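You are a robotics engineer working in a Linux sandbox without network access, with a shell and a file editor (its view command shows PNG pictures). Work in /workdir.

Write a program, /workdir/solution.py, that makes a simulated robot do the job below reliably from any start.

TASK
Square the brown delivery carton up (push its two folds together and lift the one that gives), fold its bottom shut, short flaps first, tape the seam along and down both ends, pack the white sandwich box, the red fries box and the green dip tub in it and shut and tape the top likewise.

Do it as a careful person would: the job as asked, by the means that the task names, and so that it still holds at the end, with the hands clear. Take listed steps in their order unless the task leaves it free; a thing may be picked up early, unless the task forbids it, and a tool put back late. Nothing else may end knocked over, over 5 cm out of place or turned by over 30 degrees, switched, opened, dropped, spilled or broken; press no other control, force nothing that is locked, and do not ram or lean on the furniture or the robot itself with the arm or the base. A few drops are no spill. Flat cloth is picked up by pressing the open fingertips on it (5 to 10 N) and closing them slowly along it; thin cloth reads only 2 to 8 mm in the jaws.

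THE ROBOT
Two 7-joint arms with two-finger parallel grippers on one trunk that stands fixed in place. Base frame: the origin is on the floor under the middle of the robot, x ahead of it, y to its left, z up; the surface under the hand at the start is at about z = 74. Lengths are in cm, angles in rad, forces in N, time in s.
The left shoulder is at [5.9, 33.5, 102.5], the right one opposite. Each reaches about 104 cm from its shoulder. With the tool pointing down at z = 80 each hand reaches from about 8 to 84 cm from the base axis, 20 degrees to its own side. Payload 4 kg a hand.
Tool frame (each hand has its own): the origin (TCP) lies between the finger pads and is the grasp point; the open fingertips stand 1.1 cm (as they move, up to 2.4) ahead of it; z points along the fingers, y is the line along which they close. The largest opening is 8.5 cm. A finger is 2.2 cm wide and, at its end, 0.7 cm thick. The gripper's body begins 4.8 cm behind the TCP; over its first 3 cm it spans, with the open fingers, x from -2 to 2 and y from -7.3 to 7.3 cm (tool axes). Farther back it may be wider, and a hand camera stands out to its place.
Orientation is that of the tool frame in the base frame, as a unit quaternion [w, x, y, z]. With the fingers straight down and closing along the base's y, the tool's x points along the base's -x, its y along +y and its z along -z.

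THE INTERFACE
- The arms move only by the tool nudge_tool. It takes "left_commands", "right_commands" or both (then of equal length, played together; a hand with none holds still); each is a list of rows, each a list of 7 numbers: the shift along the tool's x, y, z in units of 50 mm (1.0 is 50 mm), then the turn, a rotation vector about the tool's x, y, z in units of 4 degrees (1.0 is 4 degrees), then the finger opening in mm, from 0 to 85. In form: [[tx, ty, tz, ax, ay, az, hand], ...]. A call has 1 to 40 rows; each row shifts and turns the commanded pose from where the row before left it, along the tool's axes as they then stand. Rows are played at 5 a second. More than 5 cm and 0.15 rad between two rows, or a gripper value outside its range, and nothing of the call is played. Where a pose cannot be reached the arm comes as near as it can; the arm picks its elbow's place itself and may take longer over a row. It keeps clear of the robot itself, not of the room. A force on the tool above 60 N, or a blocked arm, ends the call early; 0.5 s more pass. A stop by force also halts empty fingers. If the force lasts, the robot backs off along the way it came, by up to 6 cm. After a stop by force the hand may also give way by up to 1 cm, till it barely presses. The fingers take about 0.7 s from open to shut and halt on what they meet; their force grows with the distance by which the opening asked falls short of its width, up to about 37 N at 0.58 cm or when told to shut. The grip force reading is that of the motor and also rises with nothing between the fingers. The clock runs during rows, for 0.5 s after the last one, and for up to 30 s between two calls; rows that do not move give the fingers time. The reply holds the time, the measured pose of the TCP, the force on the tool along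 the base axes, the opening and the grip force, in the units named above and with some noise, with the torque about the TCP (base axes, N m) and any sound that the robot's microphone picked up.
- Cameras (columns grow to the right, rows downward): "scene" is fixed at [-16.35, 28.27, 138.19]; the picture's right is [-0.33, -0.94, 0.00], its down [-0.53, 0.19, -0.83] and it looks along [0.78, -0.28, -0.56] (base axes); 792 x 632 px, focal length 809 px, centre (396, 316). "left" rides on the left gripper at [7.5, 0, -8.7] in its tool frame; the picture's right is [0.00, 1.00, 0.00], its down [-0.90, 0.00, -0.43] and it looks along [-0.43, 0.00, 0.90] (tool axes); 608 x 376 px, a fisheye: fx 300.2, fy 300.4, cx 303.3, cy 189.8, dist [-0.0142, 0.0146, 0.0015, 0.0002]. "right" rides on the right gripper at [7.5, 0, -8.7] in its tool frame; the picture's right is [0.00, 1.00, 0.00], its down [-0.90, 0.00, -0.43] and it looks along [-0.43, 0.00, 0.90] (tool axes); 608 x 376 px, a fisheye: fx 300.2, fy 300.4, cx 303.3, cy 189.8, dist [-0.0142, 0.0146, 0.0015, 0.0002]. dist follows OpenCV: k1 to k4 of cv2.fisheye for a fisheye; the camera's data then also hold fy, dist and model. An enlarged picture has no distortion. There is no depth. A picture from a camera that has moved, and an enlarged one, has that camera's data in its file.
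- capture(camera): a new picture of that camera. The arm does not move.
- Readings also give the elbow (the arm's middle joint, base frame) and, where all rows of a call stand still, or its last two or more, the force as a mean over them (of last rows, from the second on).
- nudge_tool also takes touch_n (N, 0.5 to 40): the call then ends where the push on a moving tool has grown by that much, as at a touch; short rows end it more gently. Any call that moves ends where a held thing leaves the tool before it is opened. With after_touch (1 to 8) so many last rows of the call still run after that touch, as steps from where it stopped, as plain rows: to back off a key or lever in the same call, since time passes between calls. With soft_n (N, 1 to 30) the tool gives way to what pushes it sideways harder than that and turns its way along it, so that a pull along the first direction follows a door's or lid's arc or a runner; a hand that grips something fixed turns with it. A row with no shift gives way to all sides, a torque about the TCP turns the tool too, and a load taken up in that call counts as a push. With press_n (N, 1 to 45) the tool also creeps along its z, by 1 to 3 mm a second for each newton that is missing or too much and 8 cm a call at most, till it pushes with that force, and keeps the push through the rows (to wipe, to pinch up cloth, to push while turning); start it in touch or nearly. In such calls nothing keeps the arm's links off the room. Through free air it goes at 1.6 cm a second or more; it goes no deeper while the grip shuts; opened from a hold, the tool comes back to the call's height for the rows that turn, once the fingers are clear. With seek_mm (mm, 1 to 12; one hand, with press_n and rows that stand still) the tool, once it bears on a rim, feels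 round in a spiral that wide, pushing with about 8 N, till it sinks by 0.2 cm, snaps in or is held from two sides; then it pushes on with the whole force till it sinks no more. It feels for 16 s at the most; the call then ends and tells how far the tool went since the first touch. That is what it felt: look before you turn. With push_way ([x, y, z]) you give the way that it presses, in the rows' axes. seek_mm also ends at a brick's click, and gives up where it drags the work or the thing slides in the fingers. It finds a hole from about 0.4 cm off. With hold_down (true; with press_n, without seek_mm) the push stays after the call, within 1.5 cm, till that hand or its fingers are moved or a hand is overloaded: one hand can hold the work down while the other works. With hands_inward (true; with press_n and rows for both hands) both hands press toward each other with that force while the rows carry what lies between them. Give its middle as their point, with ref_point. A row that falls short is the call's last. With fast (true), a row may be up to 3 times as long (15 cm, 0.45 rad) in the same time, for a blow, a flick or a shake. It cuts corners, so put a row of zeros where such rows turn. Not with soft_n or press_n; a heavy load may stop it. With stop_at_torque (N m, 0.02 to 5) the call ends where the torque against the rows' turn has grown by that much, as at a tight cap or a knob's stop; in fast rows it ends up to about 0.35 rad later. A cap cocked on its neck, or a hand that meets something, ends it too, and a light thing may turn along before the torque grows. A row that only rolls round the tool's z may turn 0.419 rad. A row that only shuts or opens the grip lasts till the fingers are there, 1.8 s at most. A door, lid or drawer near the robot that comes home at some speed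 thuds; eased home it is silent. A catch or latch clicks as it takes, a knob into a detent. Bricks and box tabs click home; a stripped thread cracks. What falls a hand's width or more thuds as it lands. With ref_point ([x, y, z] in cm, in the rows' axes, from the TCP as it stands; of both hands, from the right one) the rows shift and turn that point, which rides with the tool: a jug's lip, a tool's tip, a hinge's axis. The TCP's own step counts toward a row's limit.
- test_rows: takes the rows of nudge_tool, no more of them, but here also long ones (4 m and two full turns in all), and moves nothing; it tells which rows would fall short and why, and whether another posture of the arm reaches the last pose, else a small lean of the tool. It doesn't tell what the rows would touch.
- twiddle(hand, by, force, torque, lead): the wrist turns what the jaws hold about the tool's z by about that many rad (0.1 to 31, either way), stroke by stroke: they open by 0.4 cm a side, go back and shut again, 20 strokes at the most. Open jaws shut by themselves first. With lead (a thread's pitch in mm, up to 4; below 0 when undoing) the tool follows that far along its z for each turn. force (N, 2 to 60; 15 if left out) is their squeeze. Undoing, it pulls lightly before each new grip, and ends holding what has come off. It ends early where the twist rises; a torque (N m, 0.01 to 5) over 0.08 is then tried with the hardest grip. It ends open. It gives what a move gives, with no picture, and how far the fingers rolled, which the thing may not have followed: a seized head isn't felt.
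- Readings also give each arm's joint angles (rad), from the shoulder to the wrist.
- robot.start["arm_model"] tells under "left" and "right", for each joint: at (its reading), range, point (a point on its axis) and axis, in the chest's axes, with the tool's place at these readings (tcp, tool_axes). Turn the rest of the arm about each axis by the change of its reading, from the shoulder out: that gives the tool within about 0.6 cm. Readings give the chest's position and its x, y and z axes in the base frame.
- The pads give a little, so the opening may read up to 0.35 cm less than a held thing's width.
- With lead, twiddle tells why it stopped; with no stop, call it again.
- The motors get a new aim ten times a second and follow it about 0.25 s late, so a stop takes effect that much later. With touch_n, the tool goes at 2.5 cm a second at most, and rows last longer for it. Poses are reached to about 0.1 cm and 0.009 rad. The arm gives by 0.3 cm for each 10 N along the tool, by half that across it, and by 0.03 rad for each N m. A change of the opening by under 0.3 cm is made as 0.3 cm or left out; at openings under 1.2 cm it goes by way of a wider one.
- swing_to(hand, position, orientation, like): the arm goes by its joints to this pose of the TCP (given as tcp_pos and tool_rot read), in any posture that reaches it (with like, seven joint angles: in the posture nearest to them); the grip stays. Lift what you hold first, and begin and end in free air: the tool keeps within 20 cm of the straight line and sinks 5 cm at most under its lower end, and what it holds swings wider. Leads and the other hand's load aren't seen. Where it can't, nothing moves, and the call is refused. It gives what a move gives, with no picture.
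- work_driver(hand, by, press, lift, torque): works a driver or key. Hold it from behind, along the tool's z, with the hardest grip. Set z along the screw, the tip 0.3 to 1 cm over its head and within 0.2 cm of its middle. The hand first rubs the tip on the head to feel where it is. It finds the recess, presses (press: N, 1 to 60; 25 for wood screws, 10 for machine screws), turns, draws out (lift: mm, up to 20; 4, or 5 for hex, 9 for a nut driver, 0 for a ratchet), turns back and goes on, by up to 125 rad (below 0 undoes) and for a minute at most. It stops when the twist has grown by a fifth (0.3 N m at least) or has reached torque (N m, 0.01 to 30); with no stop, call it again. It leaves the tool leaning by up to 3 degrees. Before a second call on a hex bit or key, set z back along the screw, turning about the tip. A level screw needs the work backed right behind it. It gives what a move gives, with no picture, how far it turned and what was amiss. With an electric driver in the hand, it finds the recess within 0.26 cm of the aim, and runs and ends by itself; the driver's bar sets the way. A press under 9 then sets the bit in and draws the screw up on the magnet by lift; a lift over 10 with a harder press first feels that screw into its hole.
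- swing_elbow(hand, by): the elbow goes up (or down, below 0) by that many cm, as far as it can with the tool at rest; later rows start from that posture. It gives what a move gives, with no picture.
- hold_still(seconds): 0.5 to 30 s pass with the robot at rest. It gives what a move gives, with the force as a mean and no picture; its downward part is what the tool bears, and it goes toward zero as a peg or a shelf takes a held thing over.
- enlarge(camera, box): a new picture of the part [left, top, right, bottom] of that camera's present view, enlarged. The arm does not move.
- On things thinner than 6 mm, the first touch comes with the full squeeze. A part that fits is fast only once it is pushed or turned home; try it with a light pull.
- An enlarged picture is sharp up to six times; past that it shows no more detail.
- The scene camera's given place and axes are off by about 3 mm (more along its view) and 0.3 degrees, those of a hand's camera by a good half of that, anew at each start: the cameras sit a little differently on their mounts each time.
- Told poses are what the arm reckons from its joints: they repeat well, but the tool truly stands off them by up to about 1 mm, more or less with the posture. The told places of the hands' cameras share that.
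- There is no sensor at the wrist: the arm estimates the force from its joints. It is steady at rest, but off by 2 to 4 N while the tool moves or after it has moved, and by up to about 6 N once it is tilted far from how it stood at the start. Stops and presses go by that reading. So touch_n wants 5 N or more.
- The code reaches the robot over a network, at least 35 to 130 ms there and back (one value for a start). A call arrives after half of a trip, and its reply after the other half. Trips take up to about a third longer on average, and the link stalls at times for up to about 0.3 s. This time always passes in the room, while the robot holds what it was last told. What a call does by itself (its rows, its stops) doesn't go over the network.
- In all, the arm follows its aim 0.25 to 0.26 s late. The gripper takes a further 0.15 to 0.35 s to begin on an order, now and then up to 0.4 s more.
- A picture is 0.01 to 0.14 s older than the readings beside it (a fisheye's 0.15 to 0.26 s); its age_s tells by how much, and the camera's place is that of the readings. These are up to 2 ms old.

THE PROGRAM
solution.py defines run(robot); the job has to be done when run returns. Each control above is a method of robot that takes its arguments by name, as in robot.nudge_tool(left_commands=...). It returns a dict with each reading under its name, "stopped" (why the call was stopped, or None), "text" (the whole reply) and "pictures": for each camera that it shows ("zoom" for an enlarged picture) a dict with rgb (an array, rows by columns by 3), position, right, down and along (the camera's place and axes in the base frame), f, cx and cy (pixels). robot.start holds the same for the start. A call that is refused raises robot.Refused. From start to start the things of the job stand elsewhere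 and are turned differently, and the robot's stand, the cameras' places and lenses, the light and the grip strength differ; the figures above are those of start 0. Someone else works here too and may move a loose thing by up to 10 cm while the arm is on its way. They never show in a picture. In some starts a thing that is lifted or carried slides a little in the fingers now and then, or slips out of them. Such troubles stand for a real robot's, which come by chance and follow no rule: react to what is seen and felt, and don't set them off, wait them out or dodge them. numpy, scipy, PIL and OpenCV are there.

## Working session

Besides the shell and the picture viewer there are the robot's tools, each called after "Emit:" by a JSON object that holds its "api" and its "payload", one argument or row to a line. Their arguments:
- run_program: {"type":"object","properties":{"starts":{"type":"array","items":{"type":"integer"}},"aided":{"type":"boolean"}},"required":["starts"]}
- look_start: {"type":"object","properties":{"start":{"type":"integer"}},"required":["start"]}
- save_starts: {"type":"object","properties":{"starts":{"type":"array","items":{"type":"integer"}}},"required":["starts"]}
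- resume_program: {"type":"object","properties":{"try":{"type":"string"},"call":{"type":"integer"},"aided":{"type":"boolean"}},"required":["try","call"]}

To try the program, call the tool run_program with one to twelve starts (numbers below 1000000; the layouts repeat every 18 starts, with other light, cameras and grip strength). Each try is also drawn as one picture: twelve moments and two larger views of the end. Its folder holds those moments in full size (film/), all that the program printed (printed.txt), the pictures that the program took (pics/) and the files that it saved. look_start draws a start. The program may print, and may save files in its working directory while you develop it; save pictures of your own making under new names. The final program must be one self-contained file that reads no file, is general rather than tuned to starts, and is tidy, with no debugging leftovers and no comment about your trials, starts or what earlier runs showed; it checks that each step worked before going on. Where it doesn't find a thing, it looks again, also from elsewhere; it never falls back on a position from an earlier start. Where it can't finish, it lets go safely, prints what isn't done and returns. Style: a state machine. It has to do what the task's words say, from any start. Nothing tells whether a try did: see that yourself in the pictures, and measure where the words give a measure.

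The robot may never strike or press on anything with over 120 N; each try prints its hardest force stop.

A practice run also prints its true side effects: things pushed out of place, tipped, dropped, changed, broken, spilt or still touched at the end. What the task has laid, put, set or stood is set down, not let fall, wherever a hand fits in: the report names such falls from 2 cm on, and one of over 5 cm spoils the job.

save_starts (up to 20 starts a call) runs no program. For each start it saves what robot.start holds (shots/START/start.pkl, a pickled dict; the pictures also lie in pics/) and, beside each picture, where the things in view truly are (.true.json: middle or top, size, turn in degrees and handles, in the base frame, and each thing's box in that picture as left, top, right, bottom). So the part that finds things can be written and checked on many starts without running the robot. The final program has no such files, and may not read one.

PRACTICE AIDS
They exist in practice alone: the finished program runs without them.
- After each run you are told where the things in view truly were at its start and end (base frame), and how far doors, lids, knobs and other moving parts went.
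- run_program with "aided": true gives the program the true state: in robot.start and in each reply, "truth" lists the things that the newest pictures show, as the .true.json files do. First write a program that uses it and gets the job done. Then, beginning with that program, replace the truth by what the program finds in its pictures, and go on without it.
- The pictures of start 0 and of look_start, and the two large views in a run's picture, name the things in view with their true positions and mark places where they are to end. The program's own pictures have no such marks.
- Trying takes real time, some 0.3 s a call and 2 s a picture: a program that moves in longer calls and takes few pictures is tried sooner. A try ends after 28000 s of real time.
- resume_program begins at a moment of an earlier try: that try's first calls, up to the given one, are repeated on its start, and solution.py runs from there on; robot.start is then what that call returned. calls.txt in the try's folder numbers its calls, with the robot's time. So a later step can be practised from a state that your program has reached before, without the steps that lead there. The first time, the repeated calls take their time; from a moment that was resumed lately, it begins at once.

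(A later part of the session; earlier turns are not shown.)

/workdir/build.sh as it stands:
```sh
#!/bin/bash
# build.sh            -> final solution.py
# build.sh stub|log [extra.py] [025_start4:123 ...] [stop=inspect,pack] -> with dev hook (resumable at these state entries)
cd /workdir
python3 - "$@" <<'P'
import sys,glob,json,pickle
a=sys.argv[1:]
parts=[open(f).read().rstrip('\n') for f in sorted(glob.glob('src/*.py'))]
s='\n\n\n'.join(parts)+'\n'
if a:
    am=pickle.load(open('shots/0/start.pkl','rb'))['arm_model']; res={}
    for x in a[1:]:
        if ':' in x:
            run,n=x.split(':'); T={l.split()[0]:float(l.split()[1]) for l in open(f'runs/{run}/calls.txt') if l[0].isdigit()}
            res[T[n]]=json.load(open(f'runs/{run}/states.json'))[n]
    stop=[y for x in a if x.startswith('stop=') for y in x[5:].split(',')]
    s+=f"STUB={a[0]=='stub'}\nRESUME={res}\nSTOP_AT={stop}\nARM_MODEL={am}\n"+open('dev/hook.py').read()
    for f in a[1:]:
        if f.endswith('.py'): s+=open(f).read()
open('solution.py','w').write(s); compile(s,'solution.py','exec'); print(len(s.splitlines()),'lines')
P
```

View /workdir/tmp/m.png

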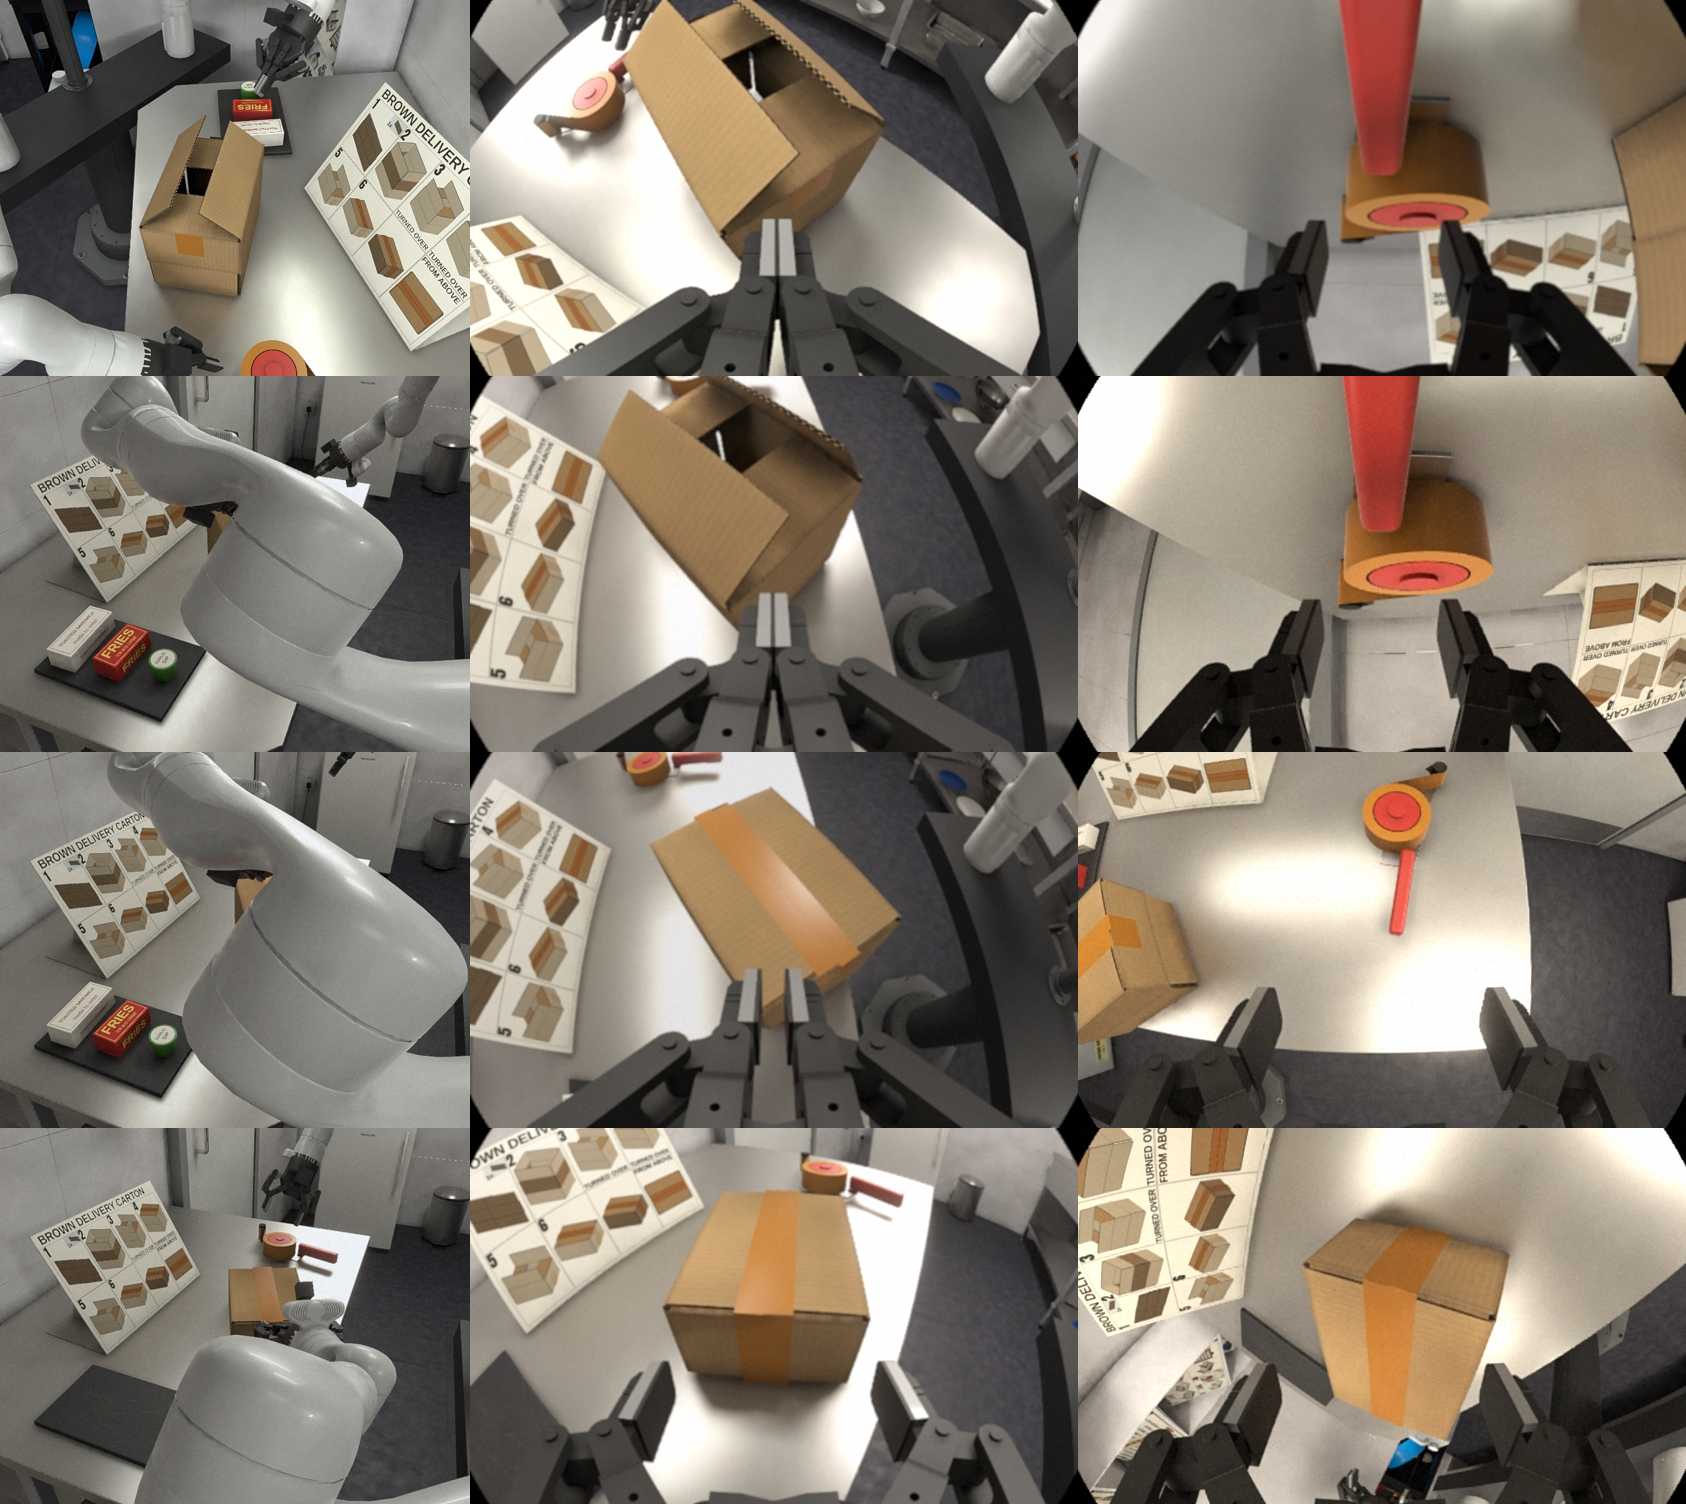

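```bash
cd /workdir && ./build.sh log stop=return_gun && cat rl.sh && sed -n 1,80p dev/hook.py
```

```text
2282 lines
#!/bin/bash
# rl.sh RUN_startN fromCall toCall : compact log by call numbers
awk -v a=$2 -v b=$3 '/^\[/{n=substr($1,2)+0} n>=a&&n<=b' runs/$1/log.txt | sed -E "${Q:+s/XXXX//;#}s/ q\([^)]*\)//g; s/ like\([^)]*\)//; s/close_in:[0-9]*<//; s/ e\(-?0\.[01] -?0\.[01] -?0\.[01]\)//g; s/ w8\.5[0-9]\/0//g; s/ p\([^)]*\)( e\([^)]*\))?( F[^)]*\) ROL)/\1\2/; s/ M\([^)]*\)//; s/'hardest press[^']*'//; s/ \[\]//; s/heard: //; s/ t90//; s/hand out of reach, approached as far as the arm can/OOR/; ${F:+s/XXXX//;#}s/=>.* d\(/ d(/" | cut -c1-${W:-200}

# ======================================================================================== dev hook
import json, pickle, sys, time, traceback
np.set_printoptions(precision=2, suppress=True, linewidth=200)
LOGF = open('log.txt', 'w')
def log(*a):
    print(*a, file=LOGF); LOGF.flush()
_print = print
def f3(v, n=1): return '(' + ' '.join(f'{x:.{n}f}' for x in v) + ')'
TN = {SANDWICH: 'white sandwich box', FRIES: 'red fries box', TUB: 'green dip tub', GUN: 'red tape gun'}

class Tap:
    """wraps the robot: logs each call, keeps the truth"""
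    def __init__(s, robot):
        s.r = robot; s.start = robot.start; s.Refused = robot.Refused; s.truth = {}; s.n = 0; s.job = None; s.fresh = set(); s.inhand = {}; s.seen = {}
        s.take(robot.start); s.last = robot.start
    def take(s, r):
        if 'left_tcp_pos' in r: s.fresh = set()
        for t in r.get('truth', []) or []:
            k = t['name'].replace('brown delivery carton', 'C'); s.truth[k] = t; s.fresh.add(k)
        if 'left_tcp_pos' in r: s.last = r
    def where(s):
        f = sys._getframe(2); out = []
        while f:
            if isinstance(f.f_locals.get('self'), (Job, Roller)) and f.f_code.co_name not in ('lead', 'go', 'run', '<lambda>', 'state', '__init__'):
                out.append(f'{f.f_code.co_name}:{f.f_lineno - JOB0}')
            f = f.f_back
        return '<'.join(out[:2])
    def brief(s):
        o = ''
        for k, t in s.truth.items():
            if 'now' in t and abs(t['now']) > 1.5 and 'back wall' not in k and 'right wall' not in k:
                if 'bottom' in k and s.job and s.job.shape.turns > 1 and abs(t['now'] - 90) < 2: continue
                o += f" {''.join(w[0] if w != 'back' else 'K' for w in k.split()[1:])}={t['now']:.0f}"
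        tb = true_box(s)
        if tb and s.job and s.job.box:
            o += f" d{f3(s.job.box.local(tb.p)[:2])} {wrap(tb.yaw - s.job.box.yaw):.0f} t{s.truth['C'].get('tilt')}"
        if s.job:
            for h, thing in s.job.arms.carrying.items():
                if thing and TN[thing] in s.fresh:
                    w, x, y, z = s.last[h + '_tool_rot']; P = Pose(np.array(s.last[h + '_tcp_pos']), Rotation.from_quat([x, y, z, w]).as_matrix())
                    o += f" in{f3(P.local(np.array(s.truth[TN[thing]]['centre'])))}"
        return o
    def slide(s):
        for n, k in TN.items():
            if k in s.fresh and s.job:
                c = np.array(s.truth[k]['centre']); was = s.seen.get(k)
                if was is None or np.linalg.norm(c - was) > .6:
                    s.seen[k] = c
                    if was is not None and n not in s.job.arms.carrying.values(): log(f"   MOVED {n} {f3(was)} -> {f3(c)} yaw {s.truth[k]['yaw']} tilt {s.truth[k]['tilt']}")
        for h, thing in s.job.arms.carrying.items() if s.job else ():
            if not thing: s.inhand.pop(h, None)
            elif TN[thing] in s.fresh:
                w, x, y, z = s.last[h + '_tool_rot']; P = Pose(np.array(s.last[h + '_tcp_pos']), Rotation.from_quat([x, y, z, w]).as_matrix())
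                now = P.local(np.array(s.truth[TN[thing]]['centre'])); was = s.inhand.get(h)
                if was is None or np.linalg.norm(now - was) > .4:
                    s.inhand[h] = now
                    if was is not None: log(f'   SLIDE {thing} {f3(was)} -> {f3(now)}')
                    if STUB: record(s.job.eyes, 'hand', {h: s.capture(camera=h)['pictures'][h]}, name=thing, inhand=now)
    def __getattr__(s, name):
        def call(**kw):
            s.n += 1
            try: r = getattr(s.r, name)(**kw)
            except s.Refused as e:
                log(f'[{s.n}] {s.where()} REFUSED {name} {e}'); s.n -= 1; raise
            s.take(r)
            if name in ('capture', 'enlarge', 'test_rows'): return r
            o = f"[{s.n}] {r['time_s']:.0f}s {s.where()}" + ('' if name == 'nudge_tool' else ' ' + name)
            B = s.job.box if s.job and s.job.box else Pose(vec(0, 0, 0), np.eye(3))
            for h in HANDS:
                if h + '_commands' in kw or kw.get('hand') == h:
                    p = np.array(r[h + '_tcp_pos']); aim = s.job.arms.aim[h]
                    o += f" |{h[0]} p{f3(B.local(p))} e{f3((p - aim.p) @ B.R)} F{f3(np.array(r[h + '_ft_force']) @ B.R, 0)}"
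                    if s.job.arms.carrying[h] == GUN and s.where().split(':')[0] in ('land', 'roll', 'lift', 'cut_tape', 'tape', ''):
                        w, x, y, z = r[h + '_tool_rot']; G = Pose(p, Rotation.from_quat([x, y, z, w]).as_matrix()) @ s.job.arms.held[h].inverse()
                        o += f" ROL{f3(B.local(G.point(ROLLER)) - s.job.deck * Z, 2)} M{f3(np.array(r[h + '_moment']) @ B.R, 2)}"
                    if r[h + '_width'] > .05: o += f" w{r[h + '_width']:.2f}/{r[h + '_finger_force']:.0f}"
                    o += ' q' + f3(r[h + '_joint angles'])
                    if kw.get('like'): o += ' like' + f3(np.array(r[h + '_joint angles']) - kw['like'])
            if r.get('stopped'): o += ' STOP ' + str(r['stopped'])[:150]
```

Emit:
{"api": "run_program", "payload": {
  "starts": [296],
  "aided": true
}}

```text
start 296: the program ran to its end; ended at 648 s after 243 calls; force stops 0; side effects: order gun on the floor; picture: runs/051_start296/film.png
truly, at the start (base frame, cm): brown delivery carton middle [60.6, -10.1, 74.2], turned -53.0 degrees; white sandwich box middle [52.6, 12.3, 77.3], turned -135.0 degrees; brown delivery carton inside top [57.0, -12.8, 82.8], turned -53.0 degrees; red fries box middle [46.1, 19.2, 77.2], turned -140.0 degrees; green dip tub middle [40.0, 25.8, 77.1], turned -137.0 degrees; black order board middle [46.5, 18.9, 74.6], turned -137.0 degrees; brown delivery carton front bottom flap middle [53.0, -15.7, 74.2], turned to 0.0 degrees (shut 90.0, open 0.0); brown delivery carton left bottom flap middle [51.2, -12.7, 74.9], turned to 0.0 degrees (shut 90.0, open 0.0); brown delivery carton back bottom flap middle [63.1, -29.4, 75.2], turned to 0.0 degrees (shut 90.0, open 0.0); brown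 delivery carton left wall middle [58.5, -7.3, 74.9], turned to 2.0 degrees (shut 90.0, open 0.0); brown delivery carton right bottom flap middle [65.6, -31.9, 74.5], turned to -0.0 degrees (shut 90.0, open 0.0); brown delivery carton left top flap middle [65.7, -1.9, 74.9], turned to 0.0 degrees (shut 90.0, open 0.0); brown delivery carton back wall middle [70.7, -23.8, 75.2], turned to 178.0 degrees (shut 90.0, open 0.0); brown delivery carton right wall middle [72.8, -26.6, 74.5], turned to 2.0 degrees (shut 90.0, open 0.0); brown delivery carton front top flap middle [68.1, -4.5, 74.2], turned to 0.0 degrees (shut 90.0, open 0.0); brown delivery carton back top flap middle [78.2, -18.2, 75.2], turned to 0.0 degrees (shut 90.0, open 0.0)
truly, at the end (base frame, cm): brown delivery carton middle [55.5, -20.6, 87.6], turned -64.0 degrees; white sandwich box middle [52.6, 12.3, 77.3], turned -135.0 degrees; brown delivery carton inside top [63.3, -16.7, 92.1], turned -64.0 degrees; red fries box middle [46.1, 19.2, 77.2], turned -140.0 degrees; green dip tub middle [40.0, 25.8, 77.1], turned -137.0 degrees; brown delivery carton left bottom flap middle [59.8, -9.7, 92.5], turned to 87.5 degrees (shut 90.0, open 0.0); brown delivery carton front bottom flap middle [58.6, -19.0, 95.3], turned to 53.1 degrees (shut 90.0, open 0.0); brown delivery carton back bottom flap middle [68.0, -14.4, 95.3], turned to 53.1 degrees (shut 90.0, open 0.0); brown delivery carton left wall middle [57.9, -5.8, 87.6], turned to 89.9 degrees (shut 90.0, open 0.0); brown delivery carton right bottom flap middle [66.7, -23.8, 92.5], turned to 87.5 degrees (shut 90.0, open 0.0); brown delivery carton back wall middle [71.1, -12.9, 87.6], turned to 90.1 degrees (shut 90.0, open 0.0); brown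 delivery carton right wall middle [68.7, -27.7, 87.6], turned to 89.9 degrees (shut 90.0, open 0.0); brown delivery carton left top flap middle [57.9, -5.8, 78.7], turned to -0.0 degrees (shut 90.0, open 0.0); brown delivery carton front top flap middle [55.5, -20.6, 78.3], turned to 0.2 degrees (shut 90.0, open 0.0); brown delivery carton back top flap middle [71.0, -12.9, 78.3], turned to 1.0 degrees (shut 90.0, open 0.0); brown delivery carton right top flap middle [68.7, -27.7, 78.7], turned to -0.9 degrees (shut 90.0, open 0.0)
truly, parts that move: brown delivery carton front bottom flap turns from 90 (shut) to 0 (open) degrees: 0 at the start, 0 to 90.3 on the way, 53.1 at the end; brown delivery carton left bottom flap turns from 90 (shut) to 0 (open) degrees: 0 at the start, 0 to 128.8 on the way, 87.5 at the end; brown delivery carton back bottom flap turns from 90 (shut) to 0 (open) degrees: 0 at the start, 0 to 90.3 on the way, 53.1 at the end; brown delivery carton left wall turns from 90 (shut) to 0 (open) degrees: 2 at the start, 2 to 135 on the way, 89.9 at the end; brown delivery carton right bottom flap turns from 90 (shut) to 0 (open) degrees: -0 at the start, -0 to 128.6 on the way, 87.5 at the end; brown delivery carton left top flap turns from 90 (shut) to 0 (open) degrees: 0 at the start, 0 to 0 on the way, -0 at the end; brown delivery carton back wall turns from 90 (shut) to 0 (open) degrees: 178 at the start, 45 to 178 on the way, 90.1 at the end; brown delivery carton right wall turns from 90 (shut) to 0 (open) degrees: 2 at the start, 2 to 135 on the way, 89.9 at the end
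tape: the tape gun slipped out of the fingers
locate_gun: the tape gun is not to be seen
locate_gun: the tape gun is not to be seen
locate_gun: the tape gun is not to be seen
locate_gun: the tape gun is not to be seen
locate_gun: the tape gun is not to be seen
Not done: taping its bottom, packing it, taping its top
```

```bash
cd /workdir && grep -n "fetch_gun\|take_handle" runs/051_start296/log.txt | head -3 | cut -c1-80; ./rl.sh 051_start296 108 190
```

```text
90:>> fetch_gun at call 104
91:[105] 257s fetch_gun:446 swing_to |l p(-16.6 6.5 30.9) e(2.5 1.9 7.1) F(0 3 1
92:[106] 262s fetch_gun:446 swing_to |l p(-6.1 2.2 39.8) e(10.5 -4.3 8.9) F(-0 3
[108] 265s fetch_gun:446 |l p(-5.5 -0.0 32.6) F(1 2 -0) w8.00/0
[109] 269s fetch_gun:447 |r p(33.7 10.6 10.1) e(15.4 15.0 -20.9) F(1 -3 3) w6.20/0
   see gun  (90.9 -35.2) 56 err(-0.3 0.1) -1.0 (0.94 0.99 16341.00) 1.4s
[113] 275s lower:456<take_handle:460 |r p(34.5 10.1 3.0) e(0.8 -0.5 -7.1) F(3 -3 0) w6.20/0
[114] 277s take_handle:461<fetch_gun:449 |r p(34.5 10.1 3.1) F(1 -1 2) w2.20/23
   MOVED tape gun (89.9 -38.5 76.9) -> (91.2 -39.2 76.9) yaw 42.0 tilt 0
[115] 280s fetch_gun:451 |r p(31.4 7.1 6.1) e(-3.2 -3.0 3.1) F(1 -3 -4) w2.20/23  d(0.2 0.1) -0 in(-4.1 1.7 4.4)
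>> tape at call 115
[116] 286s tape:535 |r e(-1.7 -7.2 27.2) F(1 -3 -5) ROL(22.79 -0.10 -4.52) w2.20/23  d(0.2 0.1) -0 in(-4.0 1.8 5.3)
   SLIDE tape gun (-4.1 1.7 4.4) -> (-4.0 1.8 5.3)
[117] 289s find_carton:210 |l p(-5.5 -0.0 32.5) F(1 3 3) w8.00/0  d(0.2 0.1) -0 in(-4.0 1.7 5.4)
   see carton  (63.6 -17.9) -64 err(-0.3 -0.1) -0.3 (0.96 0.77 55424.80) 2.1s
[120] 292s tape:537 |l p(-5.5 0.1 27.6) e(-0.0 0.2 -5.0) F(1 2 3) w8.00/0  d(0.3 0.1) 0 in(-4.0 1.7 5.4)
[121] 295s tape:538 |l p(-5.2 0.0 21.6) e(0.2 0.0 -6.0) F(-0 -0 13) w8.24/4  d(0.3 0.1) 0 in(-4.0 1.7 5.3)
[122] 298s tape:539 |l p(-5.1 0.1 20.2) e(0.3 0.1 -0.4) F(0 1 22) w8.44/9  d(0.3 0.1) 0 in(-4.0 1.7 5.3)
[123] 300s tape:541 |r e(-1.0 -0.3 -3.8) F(2 -3 -5) ROL(15.51 -0.13 -4.52) w2.20/23  d(0.2 0.2) 0 in(-4.0 1.7 5.3)
[124] 301s land:20<tape:542 |r e(-1.0 -0.0 0.1) F(2 -3 -4) ROL(14.48 -0.13 -4.50) w2.20/23
[125] 302s land:20<tape:542 |r e(-0.2 -0.0 0.2) F(4 -3 -4) ROL(14.37 -0.06 -4.53) w2.20/22  d(0.2 0.2) 0 in(-4.0 1.7 5.2)
[126] 304s land:20<tape:542 |r F(6 -3 -3) ROL(14.35 -0.12 -4.64) w2.20/23  d(0.2 0.2) 0 in(-4.0 1.7 5.3)
[127] 305s land:20<tape:542 |r e(0.0 -0.0 0.2) F(7 -2 -4) ROL(14.34 -0.04 -4.70) w2.20/23
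[128] 306s land:20<tape:542 |r F(7 -2 -4) ROL(14.30 -0.06 -4.86) w2.20/22  d(0.2 0.2) 0 in(-3.9 1.8 5.3)
[129] 307s land:20<tape:542 |r e(0.2 -0.1 0.2) F(8 -2 -4) ROL(14.25 -0.04 -4.81) w2.20/23  d(0.2 0.2) 0 in(-4.0 1.7 5.3)
[130] 308s land:20<tape:542 |r e(0.4 -0.1 0.3) F(9 -2 -5) ROL(14.10 0.05 -4.73) w2.20/23  d(0.2 0.2) 0 in(-4.0 1.8 5.3)
[131] 310s land:20<tape:542 |r e(0.3 -0.1 0.2) F(8 -1 -5) ROL(13.77 0.02 -4.77) w2.27/23  d(0.2 0.2) 0 in(-4.0 1.9 5.3)
[132] 311s land:20<tape:542 |r e(0.4 -0.1 0.2) F(9 -1 -4) ROL(13.69 0.02 -4.82) w2.31/22  d(0.2 0.1) 0 in(-4.0 2.0 5.2)
[133] 312s land:20<tape:542 |r e(0.5 -0.1 0.2) F(10 -1 -5) ROL(13.60 0.06 -4.84) w2.37/23
[134] 314s roll:31<tape:543 |r e(0.7 -0.1 2.4) F(7 -3 -4) ROL(13.47 -0.05 -2.71) w2.41/23 ['rip']  d(0.2 0.2) 0 in(-4.0 2.1 5.2)
[135] 316s roll:31<tape:543 |r e(0.8 -0.1 2.3) F(7 -4 -3) ROL(13.50 -0.06 -0.47) w2.41/23 ['rip']  d(0.2 0.2) 0 in(-4.1 2.0 5.2)
[136] 320s lift:41<tape:544 |r e(-5.1 0.1 6.8) F(-0 -3 -1) ROL(14.15 0.05 2.67) STOP stopped in row 14 (right hand): the held thing left the tool; the commanded pose is now the measured one ['snap, th
!! tape: the tape gun slipped out of the fingers
[137] 321s back_off:143<recover:81 |l p(-5.1 0.2 21.2) e(0.1 0.0 0.5) F(1 2 6) w8.76/1  d(0.3 0.2) 0
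[138] 323s back_off:144<recover:81 |l p(-8.5 0.0 25.0) e(-3.2 -0.1 4.3) F(2 2 -1)  d(-1.1 0.2) 0
[139] 325s rise:132<back_off:145 |l p(-8.4 0.0 32.5) e(0.1 -0.0 7.0) F(0 2 -1)
>> locate_gun at call 139
[140] 328s look_around:163<locate_gun:472 |r p(15.7 -12.6 36.0) e(-4.9 -12.6 -4.6) F(-0 -0 0)
   see down  None (0.07 1.00 198.00) 1.9s
   see fallen None true [75.0, -39.8, 101.2] 109.0 tilt 94 False
[144] 345s look_around:163<locate_gun:472 |r p(9.4 -5.1 35.9) e(-6.3 7.5 -0.1) F(-0 -1 0)
   see down  None (0.09 0.99 241.00) 2.2s
   see fallen None true [75.0, -39.8, 101.2] 109.0 tilt 94 False
[148] 361s look_around:163<locate_gun:472 |r p(25.6 -12.9 36.1) e(16.2 -7.8 0.2) F(0 -0 1)
   see down  None (0.16 0.99 393.00) 3.1s
   see fallen None true [75.0, -39.8, 101.2] 109.0 tilt 94 False
[152] 381s look_around:163<locate_gun:472 |r p(19.2 7.8 35.9) e(-6.4 20.7 -0.2) F(1 -2 -0)
   see down  None (0.09 1.00 182.00) 1.5s
   see fallen None true [75.0, -39.8, 101.2] 109.0 tilt 94 False
[156] 392s look_around:163<locate_gun:472 |r p(37.1 -4.8 35.9) e(17.9 -12.6 -0.0) F(1 -2 -1)
   see down  None (0.12 1.00 170.00) 1.4s
   see fallen None true [75.0, -39.8, 101.2] 109.0 tilt 94 False
!! locate_gun: the tape gun is not to be seen
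[160] 401s rise:132<back_off:145 |l p(-8.4 0.1 32.9) e(-0.0 0.0 0.5) F(1 1 -0)
>> locate_gun at call 160
[161] 405s look_around:163<locate_gun:472 |r p(15.8 -12.6 36.0) e(-21.3 -7.7 0.1) F(-1 -1 2)
   see down  None (0.08 0.98 186.00) 1.4s
   see fallen None true [75.0, -39.8, 101.2] 109.0 tilt 94 False
[165] 416s look_around:163<locate_gun:472 |r p(9.4 -5.0 36.0) e(-6.4 7.5 0.0) F(0 -3 1)
   see down  None (0.08 0.97 229.00) 0.9s
   see fallen None true [75.0, -39.8, 101.2] 109.0 tilt 94 False
[169] 426s look_around:163<locate_gun:472 |r p(25.6 -12.8 36.0) e(16.2 -7.8 0.0) F(0 -1 1)
   see down  None (0.14 0.96 301.00) 1.9s
   see fallen None true [75.0, -39.8, 101.2] 109.0 tilt 94 False
[173] 439s look_around:163<locate_gun:472 |r p(19.0 7.7 36.0) e(-6.6 20.5 -0.1) F(-1 -1 1)
   see down  None (0.10 1.00 195.00) 1.3s
   see fallen None true [75.0, -39.8, 101.2] 109.0 tilt 94 False
[177] 449s look_around:163<locate_gun:472 |r p(37.2 -4.8 36.1) e(18.2 -12.5 0.1) F(1 -1 1)
   see down  None (0.13 1.00 187.00) 1.6s
   see fallen None true [75.0, -39.8, 101.2] 109.0 tilt 94 False
!! locate_gun: the tape gun is not to be seen
[181] 459s rise:132<back_off:145 |l p(-8.4 0.1 32.9) F(0 2 0)
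>> locate_gun at call 181
[182] 462s look_around:163<locate_gun:472 |r p(15.7 -12.6 35.9) e(-21.5 -7.8 -0.1) F(-1 -1 1)
   see down  None (0.07 1.00 183.00) 1.6s
   see fallen None true [75.0, -39.8, 101.2] 109.0 tilt 94 False
[186] 476s look_around:163<locate_gun:472 |r p(9.4 -5.1 36.0) e(-6.4 7.5 0.0) F(0 -1 0)
   see down  None (0.07 1.00 202.00) 1.3s
   see fallen None true [75.0, -39.8, 101.2] 109.0 tilt 94 False
[190] 487s look_around:163<locate_gun:472 |r p(25.6 -12.9 36.0) e(16.2 -7.7 0.0) F(1 -1 0)
   see down  None (0.15 0.98 350.00) 1.8s
   see fallen None true [75.0, -39.8, 101.2] 109.0 tilt 94 False
```

View /workdir/runs/051_start296/film.png

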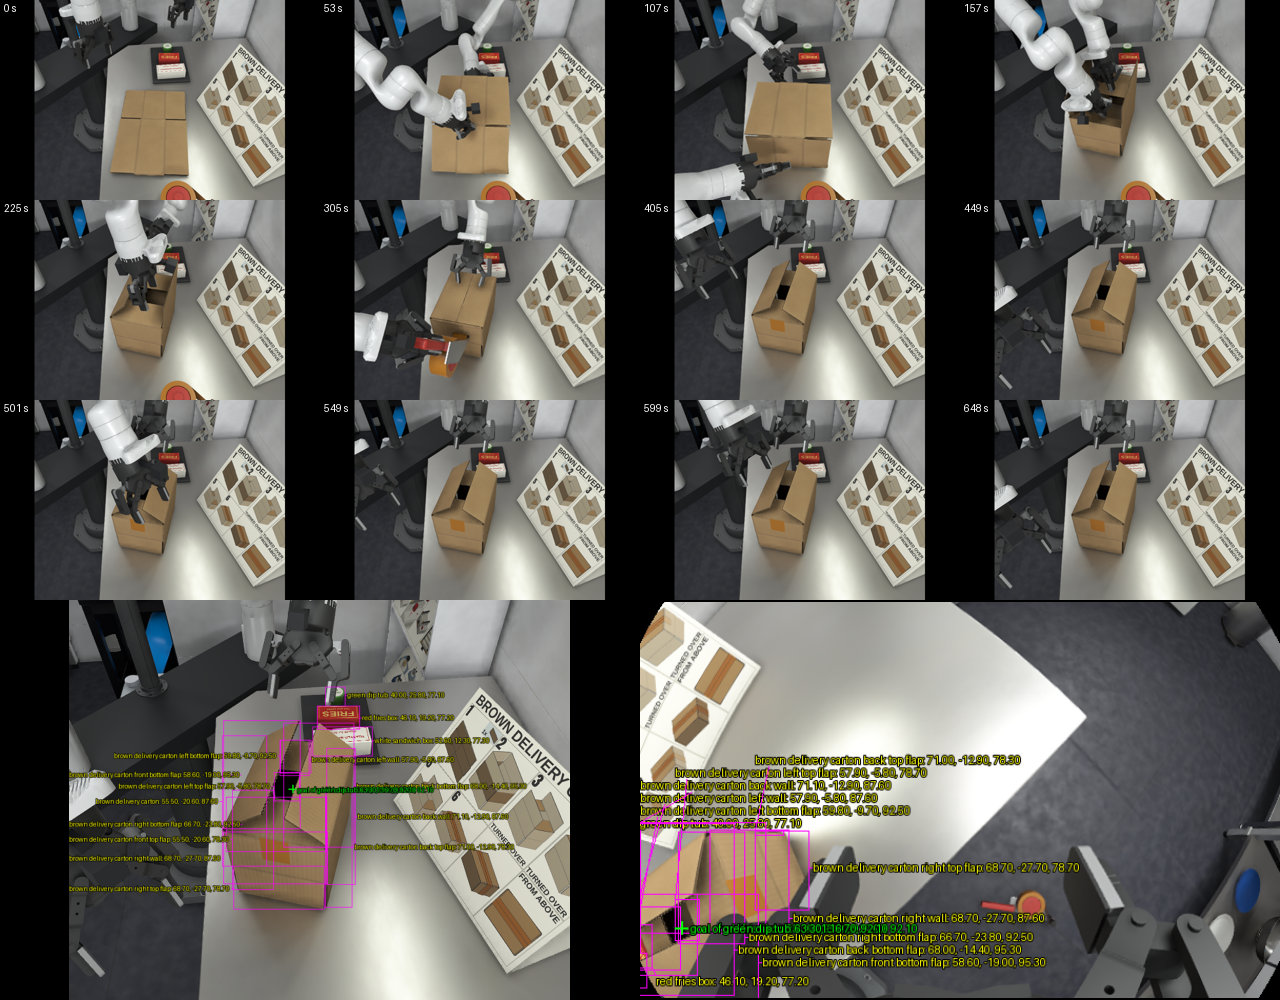

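```bash
cd /workdir && cat src/10_geometry.py | sed -n 1,64p; sed -n '/^def taping/,/^def gun_rest/p' src/40_poses.py; sed -n '/def fetch_gun/,/def gun_upright/p' src/50_job.py
```

```text
"""Square a flat carton, tape its bottom, turn it over, pack it and tape its top.

Lengths are in cm, angles in degrees, finger openings in mm. The carton's own axes are x along its
length (to the robot's right), y away from the robot and z up from the table.
"""
import re
from collections import Counter, namedtuple
from functools import lru_cache
from itertools import count, product

import cv2
import numpy as np
from scipy.spatial.transform import Rotation

X, Y, Z = np.eye(3)
HANDS = ('left', 'right')
SIDE = {'left': -1, 'right': 1}
SHOULDER = {'left': np.array([5.9, 33.5, 102.5]), 'right': np.array([5.9, -33.5, 102.5])}
TABLE = 74.0
WRIST = 31.0                    # from the TCP back to the wrist's centre
FOLDED, REACH = 27.0, 70.0      # least and most from the shoulder to the wrist's centre
LADEN = 66.0                    # the most at which the arm lifts the tape gun

HALF_LENGTH, HALF_WIDTH = 12.4, 8.9     # the carton, outside
HALF_WALL, FLAP = 5.05, 8.5
MIDDLE = (8.9, 13.6, 8.9, 5.3)  # height of the walls' middle after 0 to 3 quarter turns
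LYING, BOTTOM_UP, ON_ITS_SIDE, UPRIGHT = range(4)
FLOOR = 0.8                     # of the carton, inside
BOARD = 1.2                     # thickness of the board under the food
FLAT = 2                        # angle between the walls of the flat carton

CARTON, GUN, SANDWICH, FRIES, TUB = 'carton', 'tape gun', 'sandwich box', 'fries box', 'dip tub'
SIZE = {SANDWICH: (13.5, 5.6, 4.3), FRIES: (10.5, 5.4, 4.0), TUB: (5.2, 5.2, 3.8)}
# Berths in the carton, best first: x when lowered and when let go. The fries box shoves the sandwich box aside.
STOWAGE = {SANDWICH: [(-4.2, -4.2)], FRIES: [(4.2, -0.3), (-4.2, -4.2)], TUB: [(6.8, 6.8)]}

# The tape gun as it lies: origin at the roll's middle, x from the handle to the nose, z up.
GUN_HEIGHT, HANDLE = 3.0, 2.2
GUN_GRIP, GUN_END = np.array([-9.3, -2.8, 0.0]), np.array([-16.5, -2.8, 0.0])
ROLLER = np.array([10.5, -6.0, 0.0])
TAIL = 4.6                      # how far the roller goes down the carton's ends


# The carton's quarter turns, the angle between its walls, and how far its upper flaps are folded in.
Shape = namedtuple('Shape', 'turns shear short near far', defaults=[90, 0, 0, 0])


class Trouble(Exception):
    """A step did not work."""


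class Slip(Trouble):
    """A thing has left the fingers."""

    def __init__(self, thing, place):
        super().__init__(f'the {thing} slipped out of the fingers')
        self.thing, self.place = thing, place


class OutOfReach(Trouble):
    """An arm fell short of its way."""


# ---------------------------------------------------------------------------------------- geometry
def taping(x, z, lean):
    """The gun over the seam with its roller at the place, the handle leaning leftward by the angle."""
    axes = rot(Y, -lean) @ np.column_stack([-Z, X, -Y])
    return Pose(vec(x, 0, z) - axes @ ROLLER, axes)


def gun_grip(skew=0.0):
    """The tool on the handle, in the gun's axes."""
    return Pose(GUN_GRIP, rot(Z, skew) @ aimed(X - Z, -X))


def upending(lying, upright, room):
    """The tool's way from the lying gun to the upright one: a low half roll, made where there is room for it."""
    balls = placed(thing_balls(GUN), gun_grip().inverse())

    def low(pose):
        height = (pose @ gun_grip().inverse()).point([ROLLER, 0 * X])[:, 2].min() - TABLE
        return within_reach('right', pose.moved((7 - height) * Z), LADEN)

    def way(detour):
        half = Pose((lying.p + upright.p) / 2 + detour, upright.R @ rot(Z, 90))
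        return [low(a.toward(b, share)) for a, b in ((lying, half), (half, upright)) for share in (0.25, 0.5, 0.75, 1)][:-1]

    def cost(detour):
        swept = np.vstack([placed(balls, pose) for pose in way(detour)])
        return np.sum(excess(2.5 + swept[:, 3] - room(swept[:, :3])) ** 2) + 0.1 * detour @ detour

    return [lying, *way(min((vec(x, y, 0) for x, y in product(range(-12, 13, 3), repeat=2)), key=cost)), upright]


def gun_skew(gun):
    """The least skew of the fingers on the handle with which the right arm reaches it."""
    return min(range(-39, 40, 3), key=lambda skew: abs(skew) + 20 * excess(stretch('right', gun @ gun_grip(skew)) - REACH - 1))


def gun_rest(home):
    def fetch_gun(self):
        arms = self.arms

        def way(gun):
            skew = gun_skew(gun)
            grip = (gun @ gun_grip(skew)).opened(55 + 0.4 * abs(skew))
            upright = [self.box @ taping(x, self.deck + z, lean) @ gun_grip() for x, lean, z in self.COURSE]
            lifted = within_reach('right', grip.moved(3 * Z), LADEN)
            return {'right': [grip.moved(7 * Z), grip] + upending(lifted, upright[0], self.room) + upright}

        if not self.rolled:
            arms.travel(left=[self.box @ pose for pose in holding(self.deck)])
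        self.gun = self.close_in(GUN, self.gun, self.eyes.gun, way)
        self.gun_home = self.gun_home or self.gun
        self.take_handle(way(self.gun)['right'][1])
        arms.carrying['right'], arms.held['right'] = GUN, gun_grip()
        arms.move(step=0.7, right=[within_reach('right', arms.aim['right'].moved(lift * Z), LADEN) for lift in (1, 3)])
        return self.return_gun if self.rolled else self.tape

    def lower(self, hand, tool, name):
        """Bring a hand down beside or round a thing, feeling for anything in its way."""
        if self.arms.move(step=0.5, hold=1, touch=7, **{hand: [over(tool, 5), tool]}):
            raise Trouble(f'the fingers do not get down beside the {name}')

    def take_handle(self, tool):
        self.lower('right', tool, GUN)
        self.arms.set_fingers('right', 0)
        if abs(self.arms.width('right') - HANDLE) > 0.25:
            self.arms.set_fingers('right', 70)
            raise Trouble('the fingers missed the handle')

    def fallen_gun(self, guess):
        seen = self.eyes.fallen_gun(guess)
        return seen if seen and self.room(seen.p[None])[0] > 1 and self.bench.edge.local(seen.p)[1] > -1 else None

    def locate_gun(self):
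        """See how the gun lies. One that has fallen may have to be tipped over, slid, turned round or turned over."""
        gun = self.gun = self.look_around(GUN, self.gun, self.fallen_gun, ['right'])
        if on_edge(gun):
            handy = gun.point(GUN_GRIP)[2] > TABLE + 12 and self.box.local(gun.p)[0] > 16 and not taking(gun, self.room)
            return self.lift_gun if handy else self.push_gun
        turn = gun_turn(gun, self.room, self.bench.edge)
        return self.slide_gun if turn is None else self.push_gun if turn else self.overturn_gun if face_down(gun) else self.fetch_gun

    def lift_gun(self):
        """Take a gun that stands on its nose by the handle, to lay it back in its place."""
        def way(gun):
            grip = (gun @ gun_grip(gun_skew(gun))).opened(70)
            return {'right': [over(grip, 5).moved(-7 * grip.R[:, 2]), grip]}

        self.gun = self.close_in(GUN, self.gun, self.fallen_gun, way)
        self.take_handle(way(self.gun)['right'][1])
        self.arms.carrying['right'], self.arms.held['right'] = GUN, gun_grip()
        self.arms.shift(step=0.7, right=2 * Z + 2 * self.box.R[:, 0])
        return self.return_gun

    def slide_gun(self):
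        self.gun = self.slide(GUN, self.gun, ['right'], lambda place: gun_turn(place, self.room, self.bench.edge) is not None)
        return self.locate_gun

    def push_gun(self):
        """Tip the gun over, or push it round till its handle points toward the hand."""
        gun, room, edge = self.gun, self.room, self.bench.edge
        way = toppling(gun, room, edge) if on_edge(gun) else turning(gun, gun_turn(gun, room, edge), room)
        if not way:
            raise Trouble('the tape gun stands where no hand gets at it')
        self.stand_by('right')
        self.arms.travel(right=[within_reach('right', way[0].moved(9 * Z), REACH), *way])
        self.lower('right', way[0], GUN)
        self.arms.move(step=0.5, hold=2, touch=15, right=way)
        self.rise('right', height=18)
        return self.locate_gun

    def overturn_gun(self):
        """Stand the gun on its nose by a grip that lets it swivel, roll it half round and lay it on its back."""
        def way(gun):
            up, down = overturning(gun)
            return {'right': [up[0].moved(9 * Z).opened(55), *up, *down]}

        arms = self.arms
        self.gun = self.close_in(GUN, self.gun, self.eyes.overturned_gun, way)
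        up, down = overturning(self.gun)
        self.take_handle(up[0])
        arms.set_fingers('right', 10 * HANDLE - 3)
        arms.move(step=1, turn=6, right=up + down[:1])
        arms.move(step=0.5, hold=1, touch=15, right=down)
        self.release('right')
        self.rise('right', height=14)
        return self.locate_gun

    def gun_upright(self):
```

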